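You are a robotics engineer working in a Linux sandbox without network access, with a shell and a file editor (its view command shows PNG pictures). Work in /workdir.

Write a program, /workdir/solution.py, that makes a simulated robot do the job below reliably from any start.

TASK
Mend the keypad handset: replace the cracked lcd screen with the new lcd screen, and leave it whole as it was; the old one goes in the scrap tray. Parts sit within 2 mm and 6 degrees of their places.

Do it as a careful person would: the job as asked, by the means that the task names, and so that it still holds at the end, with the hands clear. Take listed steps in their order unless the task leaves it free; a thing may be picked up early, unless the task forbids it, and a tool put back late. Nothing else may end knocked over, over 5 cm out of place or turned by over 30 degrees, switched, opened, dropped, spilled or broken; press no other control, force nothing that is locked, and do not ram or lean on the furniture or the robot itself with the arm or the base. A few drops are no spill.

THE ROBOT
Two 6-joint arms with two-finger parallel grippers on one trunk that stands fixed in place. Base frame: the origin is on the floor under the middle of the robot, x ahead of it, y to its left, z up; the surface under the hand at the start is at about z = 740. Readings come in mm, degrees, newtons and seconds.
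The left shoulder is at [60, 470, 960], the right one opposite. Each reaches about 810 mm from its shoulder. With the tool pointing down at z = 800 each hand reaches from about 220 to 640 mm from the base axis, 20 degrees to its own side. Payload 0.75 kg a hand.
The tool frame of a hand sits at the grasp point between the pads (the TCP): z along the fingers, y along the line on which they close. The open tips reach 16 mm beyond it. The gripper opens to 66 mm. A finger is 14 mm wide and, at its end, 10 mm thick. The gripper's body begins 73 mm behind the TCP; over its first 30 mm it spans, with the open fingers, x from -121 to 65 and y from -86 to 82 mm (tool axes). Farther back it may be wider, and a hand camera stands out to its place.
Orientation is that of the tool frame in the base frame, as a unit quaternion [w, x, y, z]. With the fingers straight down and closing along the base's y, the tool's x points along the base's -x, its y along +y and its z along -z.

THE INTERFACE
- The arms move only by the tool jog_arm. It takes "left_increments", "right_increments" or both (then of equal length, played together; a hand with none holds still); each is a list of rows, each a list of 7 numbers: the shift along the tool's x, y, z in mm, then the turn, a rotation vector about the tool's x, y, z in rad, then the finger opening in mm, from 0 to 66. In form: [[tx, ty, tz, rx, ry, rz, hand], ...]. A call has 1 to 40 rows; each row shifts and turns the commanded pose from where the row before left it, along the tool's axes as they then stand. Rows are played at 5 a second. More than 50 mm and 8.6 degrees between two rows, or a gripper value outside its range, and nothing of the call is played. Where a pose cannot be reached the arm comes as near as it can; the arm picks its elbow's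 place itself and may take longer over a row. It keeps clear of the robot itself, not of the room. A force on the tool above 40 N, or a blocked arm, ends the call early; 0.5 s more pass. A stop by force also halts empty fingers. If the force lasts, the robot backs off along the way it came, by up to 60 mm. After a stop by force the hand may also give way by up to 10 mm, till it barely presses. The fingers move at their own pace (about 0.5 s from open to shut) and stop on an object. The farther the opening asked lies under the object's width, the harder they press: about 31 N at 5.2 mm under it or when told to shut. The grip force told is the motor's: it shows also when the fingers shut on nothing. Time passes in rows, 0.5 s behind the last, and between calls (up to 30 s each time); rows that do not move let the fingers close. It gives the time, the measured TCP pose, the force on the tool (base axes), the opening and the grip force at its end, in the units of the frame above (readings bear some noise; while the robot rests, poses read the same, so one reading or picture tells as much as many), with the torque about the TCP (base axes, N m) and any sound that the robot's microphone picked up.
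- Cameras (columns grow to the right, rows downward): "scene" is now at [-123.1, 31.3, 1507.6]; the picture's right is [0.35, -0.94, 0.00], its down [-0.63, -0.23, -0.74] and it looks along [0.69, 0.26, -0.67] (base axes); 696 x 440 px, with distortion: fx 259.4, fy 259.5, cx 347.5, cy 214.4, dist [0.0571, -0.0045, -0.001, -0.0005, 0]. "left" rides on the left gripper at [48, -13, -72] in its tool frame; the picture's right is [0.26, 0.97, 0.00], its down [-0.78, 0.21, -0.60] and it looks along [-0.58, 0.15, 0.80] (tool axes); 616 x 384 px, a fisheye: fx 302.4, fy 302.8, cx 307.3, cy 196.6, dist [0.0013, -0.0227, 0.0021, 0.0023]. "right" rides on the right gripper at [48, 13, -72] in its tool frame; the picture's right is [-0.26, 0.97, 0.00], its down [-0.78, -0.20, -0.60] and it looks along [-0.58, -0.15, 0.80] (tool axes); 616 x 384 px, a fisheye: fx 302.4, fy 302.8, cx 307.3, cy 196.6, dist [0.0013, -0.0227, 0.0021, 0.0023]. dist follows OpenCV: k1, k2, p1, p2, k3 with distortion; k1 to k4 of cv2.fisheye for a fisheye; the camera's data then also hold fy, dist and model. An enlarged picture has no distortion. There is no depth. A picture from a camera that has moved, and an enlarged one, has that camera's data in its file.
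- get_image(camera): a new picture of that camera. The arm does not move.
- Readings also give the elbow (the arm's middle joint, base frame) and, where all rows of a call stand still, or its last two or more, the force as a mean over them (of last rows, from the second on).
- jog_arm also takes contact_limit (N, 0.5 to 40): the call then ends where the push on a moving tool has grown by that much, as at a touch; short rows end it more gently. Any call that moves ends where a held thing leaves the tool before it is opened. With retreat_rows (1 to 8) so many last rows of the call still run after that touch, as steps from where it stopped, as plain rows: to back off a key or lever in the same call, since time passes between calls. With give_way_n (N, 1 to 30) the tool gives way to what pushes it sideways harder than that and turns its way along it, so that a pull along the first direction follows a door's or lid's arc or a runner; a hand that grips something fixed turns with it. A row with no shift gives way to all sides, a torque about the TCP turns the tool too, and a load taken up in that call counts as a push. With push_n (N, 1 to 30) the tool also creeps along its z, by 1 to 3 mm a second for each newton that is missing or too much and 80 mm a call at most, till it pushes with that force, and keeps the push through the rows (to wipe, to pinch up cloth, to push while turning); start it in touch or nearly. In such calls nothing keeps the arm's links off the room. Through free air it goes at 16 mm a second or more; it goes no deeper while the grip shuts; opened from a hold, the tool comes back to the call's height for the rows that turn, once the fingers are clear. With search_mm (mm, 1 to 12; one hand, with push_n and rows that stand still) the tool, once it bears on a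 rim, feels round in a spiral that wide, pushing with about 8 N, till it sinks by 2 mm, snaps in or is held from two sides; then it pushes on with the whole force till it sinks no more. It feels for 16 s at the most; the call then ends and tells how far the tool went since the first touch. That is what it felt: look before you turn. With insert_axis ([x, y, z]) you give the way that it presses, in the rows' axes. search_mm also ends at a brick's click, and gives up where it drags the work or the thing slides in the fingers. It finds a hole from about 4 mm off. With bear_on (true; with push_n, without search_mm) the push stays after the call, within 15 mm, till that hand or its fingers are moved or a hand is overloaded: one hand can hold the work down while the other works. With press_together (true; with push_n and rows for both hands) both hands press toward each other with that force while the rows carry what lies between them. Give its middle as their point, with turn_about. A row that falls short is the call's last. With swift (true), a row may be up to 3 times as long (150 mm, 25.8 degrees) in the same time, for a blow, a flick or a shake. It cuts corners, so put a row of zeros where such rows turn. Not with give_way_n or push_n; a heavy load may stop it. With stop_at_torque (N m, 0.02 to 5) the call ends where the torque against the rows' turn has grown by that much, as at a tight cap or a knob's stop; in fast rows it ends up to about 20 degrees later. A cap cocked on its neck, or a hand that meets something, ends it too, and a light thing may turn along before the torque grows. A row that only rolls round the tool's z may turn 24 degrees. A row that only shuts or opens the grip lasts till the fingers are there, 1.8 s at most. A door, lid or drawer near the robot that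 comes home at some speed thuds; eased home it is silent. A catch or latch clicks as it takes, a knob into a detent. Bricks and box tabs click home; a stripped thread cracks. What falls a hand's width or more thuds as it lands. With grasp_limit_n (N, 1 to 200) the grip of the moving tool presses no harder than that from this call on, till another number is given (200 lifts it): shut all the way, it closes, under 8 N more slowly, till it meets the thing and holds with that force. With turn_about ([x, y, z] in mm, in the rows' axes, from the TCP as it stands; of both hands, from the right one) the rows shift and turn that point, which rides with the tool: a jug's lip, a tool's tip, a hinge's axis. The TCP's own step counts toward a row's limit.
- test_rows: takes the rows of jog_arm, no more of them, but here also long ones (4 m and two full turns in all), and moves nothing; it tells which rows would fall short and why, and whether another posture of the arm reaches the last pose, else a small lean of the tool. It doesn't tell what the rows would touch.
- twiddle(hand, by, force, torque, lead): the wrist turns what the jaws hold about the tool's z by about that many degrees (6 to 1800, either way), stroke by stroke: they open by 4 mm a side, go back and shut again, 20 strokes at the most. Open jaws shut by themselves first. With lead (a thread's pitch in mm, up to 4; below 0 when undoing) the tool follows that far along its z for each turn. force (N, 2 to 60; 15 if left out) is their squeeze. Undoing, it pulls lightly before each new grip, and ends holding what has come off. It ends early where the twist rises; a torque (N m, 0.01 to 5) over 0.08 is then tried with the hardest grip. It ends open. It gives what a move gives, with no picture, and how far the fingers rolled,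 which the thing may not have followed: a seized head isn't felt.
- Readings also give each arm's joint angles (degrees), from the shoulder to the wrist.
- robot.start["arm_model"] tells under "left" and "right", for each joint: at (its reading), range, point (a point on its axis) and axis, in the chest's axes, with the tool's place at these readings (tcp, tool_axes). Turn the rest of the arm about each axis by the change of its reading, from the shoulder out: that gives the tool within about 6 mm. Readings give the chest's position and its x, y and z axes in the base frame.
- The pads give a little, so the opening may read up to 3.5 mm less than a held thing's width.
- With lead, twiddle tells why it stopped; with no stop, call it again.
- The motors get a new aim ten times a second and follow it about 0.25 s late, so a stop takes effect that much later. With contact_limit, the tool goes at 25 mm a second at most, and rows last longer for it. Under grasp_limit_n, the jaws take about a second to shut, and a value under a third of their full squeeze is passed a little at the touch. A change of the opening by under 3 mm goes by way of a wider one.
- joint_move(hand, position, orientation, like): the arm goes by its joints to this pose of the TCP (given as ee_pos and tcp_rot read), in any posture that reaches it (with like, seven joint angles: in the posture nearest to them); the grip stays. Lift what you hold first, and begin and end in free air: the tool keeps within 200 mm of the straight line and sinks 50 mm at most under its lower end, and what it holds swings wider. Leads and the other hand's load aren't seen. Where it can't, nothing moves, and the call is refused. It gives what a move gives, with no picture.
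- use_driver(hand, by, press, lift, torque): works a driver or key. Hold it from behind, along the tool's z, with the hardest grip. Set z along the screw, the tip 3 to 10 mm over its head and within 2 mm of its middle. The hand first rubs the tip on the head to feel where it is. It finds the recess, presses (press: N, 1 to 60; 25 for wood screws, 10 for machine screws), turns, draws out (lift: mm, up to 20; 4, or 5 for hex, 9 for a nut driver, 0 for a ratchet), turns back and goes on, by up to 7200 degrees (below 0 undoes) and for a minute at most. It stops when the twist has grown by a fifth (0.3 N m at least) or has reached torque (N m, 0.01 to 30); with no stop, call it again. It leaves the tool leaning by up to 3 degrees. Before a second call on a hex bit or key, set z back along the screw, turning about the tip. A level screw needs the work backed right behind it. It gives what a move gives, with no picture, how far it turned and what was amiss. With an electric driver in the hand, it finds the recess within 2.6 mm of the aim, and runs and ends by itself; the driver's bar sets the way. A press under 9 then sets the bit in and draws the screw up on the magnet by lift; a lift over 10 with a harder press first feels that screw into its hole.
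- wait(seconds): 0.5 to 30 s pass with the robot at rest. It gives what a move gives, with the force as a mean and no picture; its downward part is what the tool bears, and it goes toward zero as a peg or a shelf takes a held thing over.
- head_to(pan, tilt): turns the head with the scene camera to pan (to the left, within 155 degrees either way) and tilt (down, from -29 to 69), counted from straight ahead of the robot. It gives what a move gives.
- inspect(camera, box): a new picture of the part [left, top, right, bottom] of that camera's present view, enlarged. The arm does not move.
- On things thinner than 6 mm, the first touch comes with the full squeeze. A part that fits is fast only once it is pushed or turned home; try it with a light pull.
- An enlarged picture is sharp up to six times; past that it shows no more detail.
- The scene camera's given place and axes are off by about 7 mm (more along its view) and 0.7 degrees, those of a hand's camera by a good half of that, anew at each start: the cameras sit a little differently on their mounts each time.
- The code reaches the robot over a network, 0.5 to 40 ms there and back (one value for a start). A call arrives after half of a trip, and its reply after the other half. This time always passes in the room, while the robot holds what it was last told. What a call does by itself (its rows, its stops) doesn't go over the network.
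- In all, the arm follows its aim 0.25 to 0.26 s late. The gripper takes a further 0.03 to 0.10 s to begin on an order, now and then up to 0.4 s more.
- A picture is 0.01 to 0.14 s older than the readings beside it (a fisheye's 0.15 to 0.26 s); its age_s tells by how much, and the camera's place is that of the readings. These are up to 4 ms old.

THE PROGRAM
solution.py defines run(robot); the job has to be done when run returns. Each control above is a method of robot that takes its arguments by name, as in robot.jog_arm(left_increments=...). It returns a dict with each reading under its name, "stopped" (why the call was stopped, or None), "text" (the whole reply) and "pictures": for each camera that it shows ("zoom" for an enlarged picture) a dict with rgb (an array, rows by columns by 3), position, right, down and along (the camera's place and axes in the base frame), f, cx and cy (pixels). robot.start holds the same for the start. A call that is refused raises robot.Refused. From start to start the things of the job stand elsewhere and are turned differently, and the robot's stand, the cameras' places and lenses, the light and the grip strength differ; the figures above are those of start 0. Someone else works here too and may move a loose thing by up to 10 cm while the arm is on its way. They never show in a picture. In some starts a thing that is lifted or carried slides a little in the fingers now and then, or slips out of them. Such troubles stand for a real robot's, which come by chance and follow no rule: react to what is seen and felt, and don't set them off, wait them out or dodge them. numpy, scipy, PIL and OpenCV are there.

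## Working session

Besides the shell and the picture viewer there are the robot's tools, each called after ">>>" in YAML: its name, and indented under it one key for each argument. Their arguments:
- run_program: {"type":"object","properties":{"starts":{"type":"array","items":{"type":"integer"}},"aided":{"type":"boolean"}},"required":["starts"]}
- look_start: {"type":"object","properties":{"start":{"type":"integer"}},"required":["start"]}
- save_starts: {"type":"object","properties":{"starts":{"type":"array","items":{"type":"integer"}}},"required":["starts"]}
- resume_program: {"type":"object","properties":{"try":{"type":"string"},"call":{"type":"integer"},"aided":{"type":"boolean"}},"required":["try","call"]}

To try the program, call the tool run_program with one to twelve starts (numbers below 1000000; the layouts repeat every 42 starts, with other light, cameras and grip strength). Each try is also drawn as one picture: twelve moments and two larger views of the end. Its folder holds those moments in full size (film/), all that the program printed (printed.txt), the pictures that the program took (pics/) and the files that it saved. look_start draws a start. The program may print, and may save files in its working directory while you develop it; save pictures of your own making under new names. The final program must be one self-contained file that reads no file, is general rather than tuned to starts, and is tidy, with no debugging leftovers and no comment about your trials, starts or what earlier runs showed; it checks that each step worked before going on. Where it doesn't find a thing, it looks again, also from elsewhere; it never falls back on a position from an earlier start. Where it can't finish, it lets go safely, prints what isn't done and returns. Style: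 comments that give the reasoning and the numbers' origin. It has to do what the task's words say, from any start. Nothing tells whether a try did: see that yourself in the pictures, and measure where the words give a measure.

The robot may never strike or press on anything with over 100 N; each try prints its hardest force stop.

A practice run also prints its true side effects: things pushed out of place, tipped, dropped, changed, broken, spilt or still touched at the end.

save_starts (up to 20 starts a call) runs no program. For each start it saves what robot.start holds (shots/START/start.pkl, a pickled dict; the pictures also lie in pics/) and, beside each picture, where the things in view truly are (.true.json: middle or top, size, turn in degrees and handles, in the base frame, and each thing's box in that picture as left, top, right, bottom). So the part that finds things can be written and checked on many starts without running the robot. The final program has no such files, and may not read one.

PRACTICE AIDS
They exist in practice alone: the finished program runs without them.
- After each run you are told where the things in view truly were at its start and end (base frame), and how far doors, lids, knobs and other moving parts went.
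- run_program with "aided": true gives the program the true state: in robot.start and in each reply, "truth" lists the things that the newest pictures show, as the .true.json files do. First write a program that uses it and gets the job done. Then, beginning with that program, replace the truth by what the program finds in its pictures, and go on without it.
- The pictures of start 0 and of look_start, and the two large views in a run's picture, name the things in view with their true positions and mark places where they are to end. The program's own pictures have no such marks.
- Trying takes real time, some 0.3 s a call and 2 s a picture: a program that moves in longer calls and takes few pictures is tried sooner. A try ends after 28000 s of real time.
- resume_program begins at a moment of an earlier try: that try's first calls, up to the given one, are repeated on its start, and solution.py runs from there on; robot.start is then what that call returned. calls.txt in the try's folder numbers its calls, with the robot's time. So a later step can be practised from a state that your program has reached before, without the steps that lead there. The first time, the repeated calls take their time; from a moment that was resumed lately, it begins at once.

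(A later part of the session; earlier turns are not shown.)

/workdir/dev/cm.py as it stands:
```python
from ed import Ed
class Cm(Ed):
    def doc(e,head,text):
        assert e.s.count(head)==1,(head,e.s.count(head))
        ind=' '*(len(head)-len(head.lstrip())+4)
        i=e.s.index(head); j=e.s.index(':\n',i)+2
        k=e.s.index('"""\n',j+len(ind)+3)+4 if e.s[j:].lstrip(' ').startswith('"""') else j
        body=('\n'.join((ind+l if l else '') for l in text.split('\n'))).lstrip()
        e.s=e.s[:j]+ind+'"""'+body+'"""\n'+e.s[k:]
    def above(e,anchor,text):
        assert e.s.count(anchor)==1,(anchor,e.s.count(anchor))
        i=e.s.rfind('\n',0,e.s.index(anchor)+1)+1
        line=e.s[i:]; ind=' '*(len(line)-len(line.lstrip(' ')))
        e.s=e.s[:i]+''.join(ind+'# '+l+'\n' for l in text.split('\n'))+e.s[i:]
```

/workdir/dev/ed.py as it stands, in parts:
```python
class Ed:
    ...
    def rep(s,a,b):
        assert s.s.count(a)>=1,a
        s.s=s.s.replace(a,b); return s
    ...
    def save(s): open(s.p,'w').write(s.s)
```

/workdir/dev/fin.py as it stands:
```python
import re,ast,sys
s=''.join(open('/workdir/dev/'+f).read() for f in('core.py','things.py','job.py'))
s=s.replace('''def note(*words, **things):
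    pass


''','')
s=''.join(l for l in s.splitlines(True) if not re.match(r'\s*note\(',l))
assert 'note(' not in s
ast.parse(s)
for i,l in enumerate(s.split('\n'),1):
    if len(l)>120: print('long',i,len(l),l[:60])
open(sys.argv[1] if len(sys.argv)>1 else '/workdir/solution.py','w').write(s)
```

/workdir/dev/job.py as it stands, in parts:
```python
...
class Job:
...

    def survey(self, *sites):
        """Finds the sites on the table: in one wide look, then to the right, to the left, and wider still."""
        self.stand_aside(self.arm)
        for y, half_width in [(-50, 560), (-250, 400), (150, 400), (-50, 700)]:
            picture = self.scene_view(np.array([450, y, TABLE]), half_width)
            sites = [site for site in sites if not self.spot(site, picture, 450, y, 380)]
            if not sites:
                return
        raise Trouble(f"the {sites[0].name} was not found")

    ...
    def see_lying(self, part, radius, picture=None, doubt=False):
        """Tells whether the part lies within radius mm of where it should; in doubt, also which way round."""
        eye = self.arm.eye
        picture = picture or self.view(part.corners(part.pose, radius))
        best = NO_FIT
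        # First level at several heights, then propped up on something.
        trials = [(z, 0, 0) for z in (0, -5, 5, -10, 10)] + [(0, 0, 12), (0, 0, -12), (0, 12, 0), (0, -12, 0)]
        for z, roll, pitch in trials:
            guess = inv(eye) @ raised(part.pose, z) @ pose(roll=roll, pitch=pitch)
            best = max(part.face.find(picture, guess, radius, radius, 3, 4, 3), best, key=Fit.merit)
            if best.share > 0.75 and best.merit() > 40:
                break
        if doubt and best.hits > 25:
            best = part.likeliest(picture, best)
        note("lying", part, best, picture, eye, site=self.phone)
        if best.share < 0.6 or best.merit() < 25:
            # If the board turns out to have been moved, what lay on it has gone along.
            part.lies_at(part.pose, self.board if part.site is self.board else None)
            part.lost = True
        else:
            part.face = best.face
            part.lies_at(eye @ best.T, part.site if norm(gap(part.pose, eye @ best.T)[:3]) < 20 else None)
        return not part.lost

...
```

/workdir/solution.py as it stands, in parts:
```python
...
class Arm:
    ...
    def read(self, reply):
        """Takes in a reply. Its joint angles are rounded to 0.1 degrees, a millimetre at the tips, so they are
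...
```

```bash
cd /workdir/dev
python3 - <<'EOF'
from cm import Cm
e=Cm('job.py')
e.rep("        trials = [(z, 0, 0)","        stances = [(z, 0, 0)")
e.rep("in trials:","in stances:")
e.doc('    def survey(', '''Finds the sites on the table: in one wide look, then to the right, to the left, and wider still.

The search covers all that the hands can reach, whose middle lies about 450 mm ahead.''')
e.save()
EOF
python3 fin.py; python3 lint.py ../solution.py; cd ..; python3 -c "import solution"; grep -n -i -E "trial|earlier|practi|debug|truth|start [0-9]|open\(|pickle|TODO|inject" solution.py; grep -n "print(" solution.py; sed -n '/^class Job/,/def slopes/p' solution.py
```

```text
unused top run
unused local calibrate T
unused local holder_edges eye
unused local body_edges eye
unused local board_edges eye
unused local lcd_back_edges eye
unused local serves_to_turn part
1968:                print(f"Trying again, because {trouble}.")
1988:            print(f"Stopped, because {trouble}.")
1990:        print(f"Not done: {step.__name__} the {part.name}.")
1992:        print("Done: the new screen is in, bezel and front are latched, and the cracked screen lies in the tray.")
class Job:
    """The plan, and what is known of the things; one arm works at a time.

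    Each step starts from where its part was last seen, so it can be taken up again after any trouble."""
    def __init__(self, robot):
        self.robot = robot
        self.sounds = []
        self.left, self.right = Arm(robot, "left", self.sounds), Arm(robot, "right", self.sounds)
        self.arm = self.right
        self.scene = camera_pose(robot.start["pictures"]["scene"])
        self.scene_error = np.zeros(3)
        self.phone = Phone()
        # The board is a plate with three raised pads, one of them under the new screen; the tray has four walls.
        self.board = Site("spare screen board", board_edges, (85, 65), 10,
                          [(0, 0, 85, 65, -5), (-45, 27, 16, 11, 3), (41, 27, 16, 11, 3), (2, -35, 44, 12, 3)])
        self.tray = Site("scrap tray", tray_edges, (40, 55), 4,
                         [(0, 0, 40, 55, 0), (38, 0, 2, 55, 18), (-38, 0, 2, 55, 18), (0, 53, 40, 2, 18),
                          (0, -53, 40, 2, 18)])
        # A fit can lock on the wrong one of two edges 1 mm apart in the front, or 3.8 mm apart in the bezel.
        front = Face(front_edges, front_signs, (-1, 1)), Face(front_back_edges, front_back_signs)
        bezel = Face(bezel_edges, bezel_signs, (-3.8, 3.8), True), Face(bezel_back_edges, bezel_back_signs, (), True)
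        lcd = Face(lcd_edges, lcd_signs), Face(lcd_back_edges, lcd_back_signs, (), True)
        # Front and bezel wait on the two free pads, whose edges leave room for the fingers on both sides.
        self.front = Part("front", front, (57.9, 25.2), (-2, 5.8), FRONT_WINDOWS, pose(), pose(2, -37, 4.9), -3.5, 3.5)
        self.bezel = Part("bezel", bezel, (25.3, 20.3), (0, 5.1), [(-21.5, 21.5, 16.5, 1)],
                          pose(23.75), pose(40, 28, -5), 1.6, 3.8, 0.7)
        self.old = Part("cracked screen", lcd, (23, 18), (0, 4), [], pose(23.75), None, 0.6, 1.6)
        self.new = Part("new screen", lcd, (23, 18), (0, 4), [], pose(23.75), pose(-44, 28, 3), 0.6, 1.6, 0.3)
        self.sites = (self.phone, self.board, self.tray)
        self.parts = (self.front, self.bezel, self.old, self.new)
        # What goes back into the phone, from the bottom up.
        self.stack = [self.new, self.bezel, self.front]
        self.plan = [(self.find, self.new), (self.park, self.front), (self.park, self.bezel), (self.scrap, self.old),
                     (self.seat, self.new), (self.seat, self.bezel), (self.seat, self.front)]

    # ---- what lies where

    @property
    def table(self):
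        """The table's height, as seen at the phone."""
        return self.phone.pose[2, 3] - self.phone.level

    def others(self, part):
        """The parts that lie about, without that one."""
        return [other for other in self.parts if other is not part and other is not self.arm.load]

    def ground(self, points, part, margin=0.0):
        """How high things reach under each point, or within margin mm of it, leaving that part out."""
        # The trunk counts as a wall.
        heights = self.table + 110.0 * (points[:, 0] < BODY + margin)
        for thing in (*self.sites, *self.others(part)):
            local = apply(inv(thing.pose), points)
            for x, y, half_x, half_y, top in thing.blocks:
                over = np.all(np.abs(local[:, :2] - [x, y]) < np.add([half_x, half_y], margin), axis=1)
                heights[over] = np.maximum(heights, points[:, 2] - local[:, 2] + top)[over]
        return heights

    def sunk(self, part, T):
        """How far the low side of the part at T would be sunk into what is under it; below zero, it would hover."""
        points = part.underside(T, 3.0)
        depths = self.ground(points, part) - points[:, 2]
        return min(depths.max(), max(depths[points[:, 2] < points[:, 2].min() + 5].max(), 0))

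    def latches(self):
        """How many parts are latched, by the snaps and pops heard since the phone lay open."""
        count = 0
        for sound in self.sounds:
            count = count + 1 if sound == "snap" else max(count - 1, 0)
        return count

    def fast(self, part):
        """The screen has no latch, the bezel has the first and the front the second."""
        return self.latches() >= self.stack.index(part)

    # ---- getting about

    def stand_aside(self, arm):
        """Takes that hand up and out to its own side, clear of the work and of the scene camera's view."""
        if arm.tips[2, 3] < TABLE + 150:
            arm.move(raised(arm.tips, 60), step=15)
        aside = hand_pose(FINGER_SKEW, 300, 330 if arm is self.left else -330, TABLE + 240)
        with suppress(Trouble):
            arm.move(aside, step=40, free=False)
        arm.swing(aside)

    def travel(self, target, grip=None):
        """Takes the tips to target, so that they and their load pass 22 mm above the phone, the highest thing."""
        arm = self.arm
        if arm.winds_up(target):
            with suppress(Trouble):
                arm.move(raised(arm.tips, max(TABLE + 170 - arm.tips[2, 3], 0)), step=15, free=False)
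            arm.swing(target, max(TABLE + 170 - target[2, 3], 0))
        way = gap(arm.tips, target)
        if norm(way[:2]) > 20 or norm(way[3:]) > 20:
            lowest = 0.0
            if arm.load:
                lowest = min(0, *(arm.load.underside(T @ arm.load.held)[:, 2].min() - T[2, 3]
                                  for T in (arm.tips, target)))
            height = max(target[2, 3], self.phone.pose[2, 3] + 22 - lowest)
            if arm.tips[2, 3] < height - 4:
                arm.move(raised(arm.tips, height - arm.tips[2, 3]), step=12)
            if height > target[2, 3] + 4:
                arm.move(raised(target, height - target[2, 3]), grip=grip)
        arm.move(target, grip=grip)

    def use(self, arm):
        """Hands the work over to that arm; the other one makes room."""
        if arm is not self.arm:
            self.stand_aside(self.arm)
            self.arm = arm
        if not arm.calibrated:
            self.meet(self.phone if arm is self.right or arm.least_lean(self.phone.pose) < 30 else self.tray)

    # ---- looking with the scene camera

    def scene_view(self, spot, half_width):
        """Turns the head to the spot and takes a picture that spans half_width mm to either side of it."""
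        way = spot - self.scene[:3, 3]
        self.robot.head_to(pan=float(np.degrees(np.arctan2(way[1], way[0]))),
                           tilt=float(min(np.degrees(np.arctan2(-way[2], norm(way[:2]))), 68)))
        lens = self.robot.start["pictures"]["scene"]
        half = np.array([1, 0.72]) * lens["f"] * half_width / norm(way)
        middle = np.array([lens["cx"], lens["cy"]])
        picture = self.robot.inspect(camera="scene", box=[int(v) for v in (*(middle - half), *(middle + half))])
        picture = picture["pictures"]["zoom"]
        self.scene = moved(camera_pose(picture), self.scene_error)
        return prepare(picture)

    def spot(self, site, picture, x, y, radius):
        """Tells whether the scene picture shows the site within radius mm of x, y, and notes its place.

        The arms may hide half of its outline, so 45 % of it are enough."""
        height = TABLE + site.level if site.pose is None else site.pose[2, 3]
        fit = site.find(picture, inv(self.scene) @ pose(x, y, height), radius, 90, 0.5, 0.3)
        if fit.share < 0.45 or fit.hits < 16:
            return False
        site.pose = levelled(self.scene @ fit.T)
        return True

    def survey(self, *sites):
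        """Finds the sites on the table: in one wide look, then to the right, to the left, and wider still.

        The search covers all that the hands can reach, whose middle lies about 450 mm ahead."""
        self.stand_aside(self.arm)
        for y, half_width in [(-50, 560), (-250, 400), (150, 400), (-50, 700)]:
            picture = self.scene_view(np.array([450, y, TABLE]), half_width)
            sites = [site for site in sites if not self.spot(site, picture, 450, y, 380)]
            if not sites:
                return
        raise Trouble(f"the {sites[0].name} was not found")

    def check_sites(self):
        """Sees whether someone or a falling part has shifted a site by more than this camera's error of 7 mm."""
        known = {site: site.pose for site in self.sites if site.pose is not None}
        with suppress(Trouble):
            self.survey(*known)
        for site, was in known.items():
            if norm(gap(was, site.pose)[:2]) < 7:
                site.pose = was

    def look_again(self, site):
        """Finds a site that is not where it was, with the hand moved over another one, or else right away."""
        other = self.board if site is self.phone else self.phone
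        if self.arm is self.right:
            over = pose(*other.pose[:2, 3], self.phone.pose[2, 3] + 35)
            self.travel(over @ hand_pose(self.arm.least_lean(over)))
            if self.spot(site, self.scene_view(site.pose[:3, 3], 300), *site.pose[:2, 3], 150):
                return
        self.survey(site)

    # ---- looking with a hand's camera

    def view(self, points, solids=()):
        """A picture of the points, masked where the fingers or parts hide them."""
        arm, part = self.arm, self.arm.load
        if part:
            points = np.vstack([points, part.corners(arm.tips @ part.held, 4)])
        picture = arm.photo(points)
        hidden = finger_solids(arm.opening, inv(arm.camera))
        if part:
            self.see_held(prepare(picture))
            hidden.append(part.solid(inv(arm.camera) @ part.held, 1.2))
        return prepare(picture, hidden + [other.solid(inv(arm.eye) @ other.pose, 3) for other in solids])

    def view_from_above(self, spot, radius, solids=()):
        """A picture from where the fingers hide little of what lies round the spot."""
        above = spot @ pose(-25, 0, 90)
        self.travel(above @ hand_pose(self.arm.least_lean(above)), 66)
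        return self.view(apply(spot, list(product((-radius, radius), (-radius, radius), [0]))), solids)

    def see_held(self, picture):
        """Measures how the held part sits in the fingers, since it may have slid or tipped.

        The jaws fix it sideways, so it has the least slack that way."""
        arm, part = self.arm, self.arm.load
        guess = inv(arm.camera) @ part.held
        fit = part.face.fit(picture, guess, [1.5, 0.5, 1.5, 3, 3, 2], 0.7)
        if fit.share < 0.88:
            fits = [part.face.fit(picture, guess @ pose(z=z, roll=roll), [1.5, 0.5, 1.5, 3, 3, 2], 1.5)
                    for z, roll in product((0, -2, -4), (0, 4, -4))]
            if max(other.share for other in [fit] + fits) < 0.75:
                fits += [part.face.find(picture, guess @ pose(z=-1.5, roll=roll, pitch=pitch), 12, 8, 3, 4, 2)
                         for roll, pitch in [(0, 0), (5, 0), (-5, 0), (0, 8), (0, -8), (0, 16), (0, -16)]]
            fit = max([fit] + fits, key=lambda f: f.merit() - 2 * min(norm((inv(guess) @ f.T)[:2, 3]), 3))
        if fit.share < 0.45:
            raise Trouble(f"the {part.name} does not show between the fingers")
        part.held = arm.camera @ fit.T

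    def see_site(self, site, picture, radius, height, tilt):
        """The site's pose in the camera's axes, or None.

        Where only edges of one direction show, the fit could slide along them; the site then counts as unmoved."""
        guess = inv(self.arm.eye) @ levelled(site.pose)
        best = still = site.fit(picture, guess, [5, 5, height, tilt, tilt, 3], 8)
        for z in (0, -2 * height, 2 * height):
            best = max(best, site.find(picture, guess @ pose(z=z), radius, 15, height, tilt), key=Fit.merit)
            if best.signs or best.share > 0.8:
                break
        if not best.signs and best.spread[:2].max() > 3.0:
            best = still
        return best.T if best.signs or best.hits >= 12 and best.share > 0.55 else None

    def accept(self, site, T):
        """Notes the site's place as the hand sees it. The phone lies level, so it also shows the hand's tilt."""
        if site is self.phone:
            self.arm.level_by(T)
        site.pose = self.arm.eye @ T

    def meet(self, site):
        """A hand's first look, from high above, which shows how the hand is tilted and shifted."""
        arm = self.arm
        for attempt in range(3):
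            if not arm.calibrated:
                arm.calibrate()
            picture = self.view_from_above(levelled(site.pose) @ pose(-15 * attempt, 0, 20 * attempt), 110)
            T = self.see_site(site, picture, 80, 6, 3)
            if arm.calibrated and T is not None:
                arm.level_by(T)
                # The right hand's readings set the frame; the left hand's are shifted to agree with them.
                if arm is self.left:
                    arm.shift = arm.shift + gap(arm.eye @ T, site.pose)[:3].clip(-20, 20)
                site.pose = arm.eye @ T
                return
            self.survey(site)
        arm.calibrated = False
        raise Trouble(f"the {arm.side} hand's camera does not find its fingers and the {site.name}")

    def visit(self, site, hand, grip=None, height=3.0, tilt=0.6):
        """Brings the tips to hand, a pose in the site's frame, and returns a picture of the site from there.

        Someone may move the site while the arm is on its way, so this repeats till both agree within 15 mm."""
        arm = self.arm
        for _ in range(6):
            self.travel(levelled(site.pose) @ hand, grip)
            in_front = [self.front] if site is self.board and self.front.site is site else []
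            picture = self.view(site.corners(site.pose, 15), in_front)
            T = self.see_site(site, picture, 35, height, tilt)
            if T is None:
                self.look_again(site)
                continue
            self.accept(site, T)
            if norm(gap(arm.tips, site.pose @ hand)[:3]) < 15:
                return picture
        raise Trouble(f"the hand's camera does not find the {site.name}")

    def glance(self):
        """A new picture of the phone after a short move, and its pose from that."""
        phone, arm = self.phone, self.arm
        picture = self.view(phone.corners(phone.pose))
        fit = phone.fit(picture, inv(arm.eye) @ phone.pose, [1, 1, 1, 0.3, 0.3, 0.3])
        T = fit.T if fit.signs else self.see_site(phone, picture, 20, 3.0, 0.6)
        if T is None:
            raise Trouble("the phone is no longer where it was")
        self.accept(phone, T)
        return picture

    def see_lying(self, part, radius, picture=None, doubt=False):
        """Tells whether the part lies within radius mm of where it should; in doubt, also which way round."""
        eye = self.arm.eye
        picture = picture or self.view(part.corners(part.pose, radius))
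        best = NO_FIT
        # First level at several heights, then propped up on something.
        stances = [(z, 0, 0) for z in (0, -5, 5, -10, 10)] + [(0, 0, 12), (0, 0, -12), (0, 12, 0), (0, -12, 0)]
        for z, roll, pitch in stances:
            guess = inv(eye) @ raised(part.pose, z) @ pose(roll=roll, pitch=pitch)
            best = max(part.face.find(picture, guess, radius, radius, 3, 4, 3), best, key=Fit.merit)
            if best.share > 0.75 and best.merit() > 40:
                break
        if doubt and best.hits > 25:
            best = part.likeliest(picture, best)
        if best.share < 0.6 or best.merit() < 25:
            # If the board turns out to have been moved, what lay on it has gone along.
            part.lies_at(part.pose, self.board if part.site is self.board else None)
            part.lost = True
        else:
            part.face = best.face
            part.lies_at(eye @ best.T, part.site if norm(gap(part.pose, eye @ best.T)[:3]) < 20 else None)
        return not part.lost

    def slopes(self, part):
```

```bash
cd /workdir; ls; wc -l solution.py; python3 dev/lint.py solution.py; grep -n "class Job" -A 8 solution.py | head -30
```

```text
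dev
pics
runs
shots
solution.py
start0
1992 solution.py
unused top run
unused local calibrate T
unused local holder_edges eye
unused local body_edges eye
unused local board_edges eye
unused local lcd_back_edges eye
unused local serves_to_turn part
1092:class Job:
1093-    """The plan, and what is known of the things; one arm works at a time.
1094-
1095-    Each step starts from where its part was last seen, so it can be taken up again after any trouble."""
1096-    def __init__(self, robot):
1097-        self.robot = robot
1098-        self.sounds = []
1099-        self.left, self.right = Arm(robot, "left", self.sounds), Arm(robot, "right", self.sounds)
1100-        self.arm = self.right
```

```bash
cd /workdir/dev; python3 - <<'E'
import re
s=open('job.py').read()
a='so it can be taken up again after any trouble."""\n    def __init__'
print(s.count(a))
s=s.replace(a,'so it can be taken up again after any trouble."""\n\n    def __init__')
open('job.py','w').write(s)
E
python3 fin.py; cd ..; wc -l solution.py; grep -n -B1 -A1 '"""$' solution.py | grep -A1 -B1 "def __init__" | head -40; sed -n 1,80p solution.py
```

```text
1
1993 solution.py
"""Mends the keypad handset.

The front and the bezel come off and wait on the spare screen board, the cracked screen goes to the scrap tray, the
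new screen goes in, and bezel and front are pressed back on till their latches snap.

The parts fit to about a millimetre, while the arms' readings are off by several millimetres and degrees. So nothing
is placed by the readings alone. Each hand's camera is calibrated on its own fingers and then sees the fingers, the
held part and its goal in one picture, by fitting models of their edges. The readings, which are steady, only bridge
the way from one picture to the next. Each step ends with a look; where that look fails or a part slips, the program
finds the part again and takes the step up from there.

Lengths are in mm and angles in degrees; a pose is a 4 x 4 matrix.
"""
import re
from contextlib import suppress
from itertools import islice, product

import cv2
import numpy as np
from scipy.ndimage import gaussian_filter1d
from scipy.spatial.transform import Rotation

inv = np.linalg.inv
norm = np.linalg.norm


class Trouble(Exception):
    """A step could not be done or did not pass its check."""


# ---------------------------------------------------------------- poses

def pose(x=0.0, y=0.0, z=0.0, roll=0.0, pitch=0.0, yaw=0.0):
    """A 4 x 4 pose from mm and degrees."""
    T = np.eye(4)
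    T[:3, :3] = Rotation.from_euler("xyz", [roll, pitch, yaw], degrees=True).as_matrix()
    T[:3, 3] = x, y, z
    return T


def from_vector(v):
    """A pose from a shift (mm) and a rotation vector (degrees)."""
    T = np.eye(4)
    T[:3, :3] = Rotation.from_rotvec(v[3:], degrees=True).as_matrix()
    T[:3, 3] = v[:3]
    return T


def to_vector(T):
    return np.r_[T[:3, 3], Rotation.from_matrix(T[:3, :3]).as_rotvec(degrees=True)]


def gap(A, B):
    """Shift and turn that take pose A to pose B, along the axes that both are given in."""
    turn = Rotation.from_matrix(B[:3, :3] @ A[:3, :3].T).as_rotvec(degrees=True)
    return np.r_[B[:3, 3] - A[:3, 3], turn]


def moved(T, v):
    """Pose T shifted and turned about its own origin by v, along the outer axes."""
    M = from_vector(np.r_[v, np.zeros(6 - len(v))])
    M[:3, :3] = M[:3, :3] @ T[:3, :3]
    M[:3, 3] += T[:3, 3]
    return M


def raised(T, dz):
    return moved(T, [0.0, 0.0, dz])


def apply(T, points):
    """Points given in frame T, in the outer axes."""
    return np.asarray(points, float) @ T[:3, :3].T + T[:3, 3]


def yaw_of(T):
    return np.degrees(np.arctan2(T[1, 0], T[0, 0]))


def levelled(T):
```

```bash
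cd /workdir; sed -n 1500,1993p solution.py
```

```text
        One that does not costs 60 more, for the part has then to be laid down and taken anew."""
        if self.needs_turning(part):
            goal = self.serves_to_turn
        least, best = np.inf, None
        for cost, grasp in self.grasps(part):
            if cost >= least:
                break
            cost += 0 if part.site else self.crowding(part, grasp)
            if cost < least and grasp.arm.reaches(part.pose @ grasp.hand):
                grasp.direct = only in (None, grasp.arm) and goal(part, grasp)
                if cost + 60 * (not grasp.direct) < least:
                    least, best = cost + 60 * (not grasp.direct), grasp
        if best is None:
            part.lost = not part.site
            raise Trouble(f"the {part.name} seems to lie out of reach")
        part.grasp = best

    def needs_turning(self, part):
        """Scrap may lie any way up."""
        return part.flipped and part is not self.old

    def serves_to_turn(self, part, grasp):
        """The fingers have to lean well back, with enough of the part beyond them for it to stand on."""
        return grasp.lean <= -26 and grasp.behind >= 28

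    def reaches_rest(self, part, grasp):
        return grasp.straight and grasp.arm.reaches(self.board.pose @ part.rest @ grasp.hand)

    def reaches_seat(self, part, grasp):
        return grasp.straight and grasp.arm.reaches(self.phone.pose @ part.seat @ grasp.hand)

    def reaches_tray(self, part, grasp):
        return self.over_tray(part, grasp.arm, inv(grasp.hand)) is not None

    # ---- taking and letting go

    def over(self, part):
        """The tips' pose above their place at the part, clear of all things."""
        hand = part.pose @ part.grasp.hand
        return raised(hand, max(30, self.phone.pose[2, 3] + 22 - hand[2, 3]))

    def locate(self, part, goal):
        """Chooses a grasp, brings the open hand over the part and sees it from there.

        The fingers open only 3.5 mm a side, so that they fit beside the part in the phone."""
        seen = False
        if part.grips and not part.site and not part.lost:
            self.check_sites()
        for look in range(8):
            if part.lost:
                self.hunt(part)
            if look < 4 or not seen:
                self.choose(part, goal)
            if part.grasp.arm is not self.arm or not self.arm.calibrated:
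                self.use(part.grasp.arm)
                self.choose(part, goal, self.arm)
                seen = False
                if part.grasp.arm is not self.arm:
                    continue
            way = gap(self.arm.tips, self.over(part))
            if seen and norm(way[:3]) < 15 and norm(way[3:]) < 12:
                return
            if part.site is self.phone:
                self.visit(self.phone, inv(self.phone.pose) @ self.over(part), part.grasp.width + 7)
                seen = True
            else:
                part.misses.append(part.grasp.kind)
                self.travel(self.over(part), part.grasp.width + 7)
                seen = self.see_lying(part, 30, doubt=not part.site)
                if seen or look == 0:
                    part.misses.pop()
        raise Trouble(f"the hand's camera does not find the {part.name}")

    def sight(self, part):
        """Sees the part anew from close by; returns how far the tips are off: along it, across it and upward."""
        if part.site is self.phone:
            self.glance()
        elif not self.see_lying(part, 6):
            raise Trouble(f"the {part.name} is no longer where it was")
        turn = part.grasp.hand[:3, 1]
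        off = (inv(part.pose) @ self.arm.tips - part.grasp.hand)[:3, 3]
        return np.array([off @ np.cross(turn, [0, 0, 1]), off @ turn, off[2]])

    def come_down(self, part):
        """Brings the open fingers down on both sides of the part, checking with the camera above and beside it.

        Across the part the tips have to be right to a third of a millimetre, else the closing fingers would shove it.
        That bound widens with each attempt, and faster for a loose part, which may be shoved a little."""
        arm, hand = self.arm, part.grasp.hand
        clear = part.heights[1] + 2.5 - part.grasp.tip_heights().min()
        arm.move(part.pose @ raised(hand, clear + 15), step=8, rest=False)
        arm.land(part.pose @ raised(hand, clear + 2))
        self.sight(part)
        arm.land_within(part.pose @ raised(hand, clear), 1.2, 1.0, 4)
        sag, blocked = arm.sag.copy(), 0
        for attempt in range(12):
            arm.land(part.pose @ hand)
            off = self.sight(part)
            allowed = np.array([1.2, 0.35, 0.5]) * (1 + attempt / 8)
            if not part.site:
                allowed += np.array([1.0, 0.3, 0.4]) * min(attempt + 1, 3)
            if np.all(np.abs(off) < np.minimum(allowed, [4, 2, 2])):
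                return
            if off[2] > 2.0:
                arm.sag, blocked = sag.copy(), blocked + 1
            if blocked == 2:
                break
        raise Trouble(f"the fingers do not get down beside the {part.name}")

    def learn_seat(self):
        """The bezel, before it first comes off, shows best where the parts belong."""
        picture, eye = self.glance(), self.arm.eye
        fit = self.bezel.face.find(picture, inv(eye) @ self.bezel.pose, 2, 2, 0.3, 0.3)
        off = to_vector(inv(self.bezel.pose) @ eye @ fit.T)
        if fit.share > 0.7 and norm(off[:2]) < 1.8:
            for part in self.parts:
                part.seat = part.seat @ pose(*off[:2])
            self.bezel.place, self.old.place = self.bezel.seat, self.old.seat

    def grip(self, part):
        """Takes hold of the part, and checks by the opening that it is between the fingers."""
        arm = self.arm
        part.misses.append(part.grasp.kind)
        part.grips += 1
        self.come_down(part)
        if part is self.bezel and part.site is self.old.site is self.phone:
            self.learn_seat()
        arm.close()
        # The closing jaws centre and square the part; what is left is a shift in their plane and a turn in it.
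        play = to_vector(inv(part.pose @ part.grasp.hand) @ arm.tips) * [1, 0, 1, 0, 1, 0]
        part.held = inv(part.grasp.hand @ from_vector(play))
        part.lies_at(part.pose)
        if not arm.holds(part.grasp.width):
            raise Trouble(f"the fingers did not get hold of the {part.name}")
        arm.load, part.misses, part.grips, part.hunts = part, [], 0, 0
        self.phone.closed = False

    def lift(self):
        """Draws the part straight up, slowly at first, so that its latch lets go without a jerk."""
        arm, target = self.arm, self.arm.tips
        arm.move(raised(target, 10), step=1.5, free=False, rest=False)
        arm.move(raised(target, 22), step=6)

    def fetch(self, part, goal, there):
        """Takes the part so that it can be brought to its goal; returns False if it turns out to be there.

        A part that lies awkwardly is first drawn into the open, laid straight or turned over."""
        for _ in range(8):
            if not self.arm.load:
                self.locate(part, goal)
                if there(part):
                    return False
                if not part.site and part.grips >= (1 if part.grasp.cramped else 3):
                    self.drag(part)
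                    continue
                self.grip(part)
                self.lift()
            if not part.grasp.direct:
                self.set_aside(part)
            elif self.needs_turning(part):
                self.turn_over(part)
            else:
                return True
        raise Trouble(f"no grasp was found that gets the {part.name} to its place")

    def let_go(self):
        """Opens the fingers by 3 mm a side and draws them up, slowly while they are beside the part."""
        arm, part = self.arm, self.arm.load
        part.lies_at(arm.tips @ part.held)
        arm.load = None
        arm.set_grip(part.grasp.width + 6)
        arm.move(raised(arm.tips, 10), step=2.5)
        arm.move(raised(arm.tips, 20), step=8)

    def hanging(self, part, hand, held, spot):
        """The hand shifted so that the held part hangs over the spot, its lowest corner at the spot's height."""
        points = part.underside(hand @ held)
        return moved(hand, spot - [*points[:, :2].mean(axis=0), points[:, 2].min()])

    def hand_for(self, part, T):
        """The tips' pose that has the held part at T, or, if it has tipped in the fingers, hanging just over T."""
        if part.tipped() < 10:
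            return T @ part.cant() @ inv(part.held)
        return self.hanging(part, T @ part.grasp.hand, part.held, apply(T, [0, 0, part.heights[0]]))

    def set_down(self, target):
        """Lowers the held part by landings in free air 14 mm above target and one on it, and lets go."""
        arm = self.arm
        arm.move(raised(target, 26), step=8, rest=False)
        arm.land_within(raised(target, 14), 1.5, 1.0, 3)
        arm.land(target, free=False)
        self.let_go()

    def free_spots(self, part, room, near):
        """Spots of the table with room mm free all round, those near that pose and the robot first.

        The table is taken to be clear for 145 mm before the phone, 175 mm behind it and 420 mm to each side."""
        phone = levelled(self.phone.pose)
        xs, ys = np.arange(room - 145, 175 - room, 20), np.arange(room - 420, 420 - room, 20)
        spots = apply(phone, list(product(xs, ys, [-self.phone.level])))
        spots = spots[(self.ground(spots, part, room) < self.table + 1) & (spots[:, 0] > BODY + 110)]
        return sorted(spots, key=lambda spot: norm(spot - near[:3, 3]) + 0.5 * spot[0])

    def set_aside(self, part):
        """Lays the held part on a free spot, as straight as the arm can, or else back where it came from."""
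        # A part that has to be turned over is laid crosswise, which leaves room for the hand to lean back.
        best = 90 if self.needs_turning(part) else 0
        yaws = sorted(range(-165, 181, 15), key=lambda yaw: abs(abs(yaw) - best))
        spots = self.free_spots(part, norm(part.half) + 14, (self.tray if part is self.old else self.phone).pose)
        places = (pose(*spot, yaw=yaw_of(self.phone.pose) + yaw) @ pose(z=1 - part.heights[0])
                  for yaw, spot in product(yaws, spots))
        T = next((T for T in places if self.arm.reaches(self.hand_for(part, T))), raised(part.pose, 1))
        self.travel(raised(self.hand_for(part, T), 30))
        try:
            self.view(part.corners(T))
        except Trouble:
            if not self.arm.holds(part.grasp.width):
                raise
        self.set_down(self.hand_for(part, T))

    def drag(self, part):
        """Sets the shut fingers lightly on a part that is hemmed in, or into its window, and draws it into the open."""
        arm, points = self.arm, part.underside(part.pose)
        way = min((50 * pose(yaw=yaw)[:3, 0] for yaw in range(0, 360, 15)),
                  key=lambda way: sum(self.ground(points + share * way, part, 8).sum() for share in (0.2, 0.5, 1)))
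        start = arm.outward(part.pose @ pose(z=part.heights[0] + 1))
        start = start @ hand_pose(arm.least_lean(moved(start, way)) + 4)
        end = moved(start, way)
        end[2, 3] = min(end[2, 3], self.ground(end[None, :3, 3], part, 10)[0] + 1.5)
        part.misses, part.grips = [], 0
        self.travel(raised(start, 35), 0)
        arm.land_within(raised(start, 14), 2.0, 1.5, 3)
        arm.land(start, free=False)
        part.lies_at(moved(part.pose, gap(start, end)[:3]))
        part.lost = True
        with suppress(Trouble):
            arm.move(end, step=4, free=False, contact_limit=20)
        arm.move(raised(arm.tips, 30), step=8, free=False)
        self.check_sites()

    def tipping_poses(self, part, lean):
        """Poses of the hand, its fingers nearly level, that stand the held part on its end, and the ways back."""
        arm, length = self.arm, 2 * part.half[0]
        spots = self.free_spots(part, length / 2 + 20, arm.tips)
        for spot, yaw in product(spots, sorted(range(-100, 101, 20), key=abs)):
            behind = pose(yaw=yaw)[:3, 0] * -length
            hand = self.hanging(part, pose(yaw=yaw) @ hand_pose(lean), part.held, spot - behind / 2 + [0, 0, 4])
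            points = np.vstack([apply(moved(hand, share * behind), hand_points(66)) for share in (0, 0.6)])
            lift = max((self.ground(points, part, 20) - points[:, 2]).max() + 10, 0)
            if lift < 32 and points[:, 0].min() > BODY and np.abs(points[:, 1] - self.phone.pose[1, 3]).max() < 430:
                hand, back = raised(hand, lift), moved(hand, 0.6 * behind + [0, 0, lift])
                if all(arm.reaches(T, 10) for T in (hand, back, raised(back, 50), raised(hand, 45))):
                    yield hand, back

    def turn_over(self, part):
        """Stands the held part on its end, a little past upright, and lets it topple onto its other face."""
        arm = self.arm
        for lean in (78, 74, 70):
            poses = list(islice(self.tipping_poses(part, lean), 1 + 5 * part.turns))
            if poses:
                break
        else:
            raise Trouble(f"there is no room to turn the {part.name} over")
        hand, back = poses[-1]
        part.turns += 1
        self.travel(raised(hand, 45))
        arm.land_within(raised(hand, 14), 3.0, 1.5, 3)
        arm.land(hand, free=False)
        part.lies_at(pose(*((hand + back) / 2)[:2, 3], self.table))
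        part.face, part.lost, arm.load = part.faces[not part.flipped], True, None
        arm.set_grip(66)
        arm.move(back, step=8)
        arm.move(raised(back, 50), step=12)

    # ---- the steps

    def out_of_the_way(self, part):
        """Whether the part lies off the phone and clear of the new screen, which is as good as parked."""
        points = part.underside(part.pose)
        apart = norm(points - self.new.pose[:3, 3], axis=1).min() > 50
        return apart and points[:, 2].max() < self.phone.pose[2, 3] - 12

    def park(self, part):
        """Takes the part off the phone, lays it on its pad of the board and sees it there."""
        if not self.fetch(part, self.reaches_rest, self.out_of_the_way):
            return
        self.visit(self.board, pose(*part.rest[:2, 3], 42) @ inv(part.held), height=0.5)
        self.set_down(self.hand_for(part, levelled(self.board.pose) @ raised(part.rest, 0.5)))
        if not self.see_lying(part, 12):
            raise Trouble(f"the {part.name} does not show where it was put down")
        off = to_vector(inv(self.board.pose @ part.rest) @ part.pose)
        if norm(off[:2]) < 7 and norm(off[3:]) < 7:
            part.lies_at(part.pose, self.board)

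    def in_tray(self, part):
        """Whether the part lies within the tray's walls and down on its floor."""
        corners = part.corners(inv(self.tray.pose) @ part.pose)
        return np.all(np.abs(corners[:, :2]) < np.add(self.tray.half, 3)) and corners[:, 2].min() < 10

    def over_tray(self, part, arm, held):
        """The hand's pose, in the tray's frame, from which the held part has least far to fall.

        The gripper's body, 61 mm ahead of the tips and 88 mm above them, has to stay clear of the phone."""
        tray = levelled(self.tray.pose)
        outward = arm.outward(tray)
        nearer = -12 * np.sign(tray[:3, 1] @ outward[:3, 0])
        for (y, drop), lean in product([(0, 3)] + [(nearer, drop) for drop in (3, 10, 17, 25)], range(10, 50, 2)):
            hand = self.hanging(part, outward @ hand_pose(lean), held, apply(tray, [0, y, drop]))
            if apply(hand, [61, 0, -88])[2] > self.phone.pose[2, 3] + 18 and arm.reaches(hand):
                return inv(tray) @ hand
        return None

    def scrap(self, part):
        """Lays the cracked screen in the tray and sees it there. The phone lies open now, with nothing latched."""
        tray = self.tray
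        self.sounds.clear()
        if not self.fetch(part, self.reaches_tray, self.in_tray):
            return
        for look in (True, False):
            hand = self.over_tray(part, self.arm, part.held)
            if hand is None:
                part.grasp.direct = False
                raise Trouble("the scrap tray is out of reach")
            if look:
                self.visit(tray, raised(hand, 58 - hand[2, 3]), height=4, tilt=1.5)
        self.set_down(levelled(tray.pose) @ hand)
        part.lies_at(pose(*part.pose[:2, 3], tray.pose[2, 3], yaw=yaw_of(part.pose)))
        picture = self.visit(tray, raised(hand, 58 - hand[2, 3]), height=4, tilt=1.5)
        if not self.see_lying(part, 30, picture) or not self.in_tray(part):
            raise Trouble(f"the {part.name} does not show in the tray")

    def seat_pose(self, part):
        """The tips' pose that has the held part in its seat."""
        return self.hand_for(part, self.phone.pose @ part.seat)

    def lower(self, part):
        """Brings the held part down till it has just entered its seat, or bears lightly on the seat's rim."""
        arm = self.arm
        arm.land_within(raised(self.seat_pose(part), part.rim + 2.5), 0.9, 1.0, 3)
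        self.glance()
        if part.well_held():
            arm.land(raised(self.seat_pose(part), part.rim - 1.2), free=False)

    def press_home(self, part):
        """Works the held part into its seat; tells whether it has got as far as this grasp can take it.

        A part that is over its seat but still high is stirred in; one that is beside it is nudged over. It is home
        when the camera shows it within a millimetre of its depth and its latch has snapped."""
        arm = self.arm
        for pushes in range(6):
            self.glance()
            if part is self.front and not self.fast(self.bezel):
                self.undo(part, "the bezel has come loose under the front")
            at = to_vector(inv(self.seat_pose(part) @ part.held) @ arm.tips @ part.held)
            off = norm(at[:2])
            if at[2] < 1.0 and off < 1.3 and self.fast(part):
                return True
            # Screen and bezel are gripped from above the circuit board; tips that bear on it can press no deeper.
            tips_bear = part.depth > 0 and at[2] + part.cant()[2, 3] + part.tip_height() < 1.4
            if tips_bear and off < 0.7 and (self.fast(part) or pushes > 2):
                return True
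            if off > 2.5 or norm(at[3:5]) > 1.8 or pushes == 5 or not part.well_held():
                return False
            shift = gap(arm.tips, self.seat_pose(part))[:2]
            if at[2] > 1.3 and off < 0.8:
                arm.stir(shift, 1.5)
            else:
                arm.nudge(shift, 1.0 + 0.6 * pushes)
            arm.ease()

    def in_seat(self, part):
        """Whether the part shows in its seat, which it counts as lying in from then on."""
        far = norm(gap(part.pose, self.phone.pose @ part.seat)[:3]) > 8
        if far or part.flipped or not self.see_lying(part, 6, self.glance()):
            return False
        off = to_vector(inv(self.phone.pose @ part.seat) @ part.pose)
        seated = norm(off[:2]) < 1.5 and off[2] < 0.9 and norm(off[3:5]) < 1.5 and abs(off[5]) < 3
        part.lies_at(*((self.phone.pose @ part.seat, self.phone) if seated else (part.pose, None)))
        return seated

    def undo(self, part, why):
        """Plans to lay the part down again and to see to the one under it first."""
        under = self.stack[:self.stack.index(part)][-1:]
        self.plan[:0] = [(self.park, part)] + [(self.seat, other) for other in under]
        raise Trouble(why)

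    def seat(self, part):
        """Puts the part into the phone, and checks after letting go that it lies in its seat and is latched.

        A part found in its seat but not latched is gripped there and pressed again."""
        phone = self.phone
        carried = self.fetch(part, self.reaches_seat, self.in_seat)
        if carried:
            self.visit(phone, raised(part.seat, 24) @ inv(part.held))
            if part.well_held():
                self.arm.land(raised(self.seat_pose(part), part.rim + 6))
        elif self.fast(part):
            return
        else:
            self.grip(part)
        for attempt in range(8):
            if not part.well_held():
                self.set_down(self.hand_for(part, raised(phone.pose @ part.seat, part.rim)))
                raise Trouble(f"the {part.name} has slid in the fingers")
            if carried or attempt:
                self.lower(part)
            if self.press_home(part):
                break
        else:
            self.undo(part, f"the {part.name} does not go into its seat")
        self.let_go()
        phone.closed = part is self.front
        if not self.in_seat(part) or not self.fast(part):
            raise Trouble(f"the {part.name} is not fast in its seat")

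    def find(self, part):
        """Finds the three sites and the new screen, and learns the errors of the right hand and the scene camera."""
        right, phone, board = self.right, self.phone, self.board
        self.stand_aside(self.left)
        self.survey(*self.sites)
        for other in (self.front, self.bezel, self.old):
            other.lies_at(phone.pose @ other.seat, phone)
        part.lies_at(board.pose @ part.rest, board)
        spotted = phone.pose
        self.use(right)
        lean = right.least_lean(phone.pose @ part.seat)
        picture = self.visit(phone, hand_pose(lean, 0, 0, 32), 60)
        phone.learn_signs(picture, inv(right.eye) @ phone.pose)
        error = (phone.pose[:3, 3] - spotted[:3, 3]).clip(-20, 20)
        self.scene_error += error
        for site in (board, self.tray):
            site.pose = moved(site.pose, error)
        self.locate(part, self.reaches_seat)
        # The new screen lies on its pad, so it shows the board's place better than the board's outline does.
        if part.site:
            board.pose, part.place = levelled(part.pose) @ inv(part.rest), part.rest

    def recover(self, afresh=False):
        """Backs the hand off upward and notes a slipped part as lost; afresh, it also takes a new look at all sites."""
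        arm, part = self.arm, self.arm.load
        if part and not arm.holds(part.grasp.width):
            part.lies_at(arm.tips @ part.held)
            part.lost, arm.load = True, None
        with suppress(Trouble):
            if not arm.load:
                arm.send([raised(arm.command, 3)] * 2, min(arm.opening + 8, 66))
            arm.send([raised(arm.command, height) for height in (8, 20, 30, 30)])
        arm.place(arm.q)
        if afresh:
            self.check_sites()
            if arm.load:
                arm.load.grasp.direct = False

    def mend(self):
        """Works through the plan. A step that fails is taken up again, from farther back each fourth time."""
        troubles = running = 0
        while self.plan:
            step, part = self.plan[0]
            try:
                if running:
                    self.recover(afresh=running % 4 == 0)
                step(part)
                self.plan.pop(0)
                running = 0
            except (Trouble, self.robot.Refused) as trouble:
                troubles, running = troubles + 1, running + 1
                if troubles > 30 or running > 14:
                    raise
                print(f"Trying again, because {trouble}.")

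    def withdraw(self):
        """Lays down what is still held and takes the hand away."""
        for attempt in range(3):
            with suppress(Trouble):
                if self.arm.load:
                    self.recover(afresh=attempt > 0)
                if self.arm.load:
                    self.set_aside(self.arm.load)
        self.stand_aside(self.arm)


def run(robot):
    """Does the job; whatever happens, it ends with empty hands clear of the work and tells what is not done."""
    job = Job(robot)
    for stage in (job.mend, job.withdraw):
        try:
            stage()
        except Exception as trouble:
            print(f"Stopped, because {trouble}.")
    for step, part in job.plan:
        print(f"Not done: {step.__name__} the {part.name}.")
    if not job.plan:
        print("Done: the new screen is in, bezel and front are latched, and the cracked screen lies in the tray.")
```

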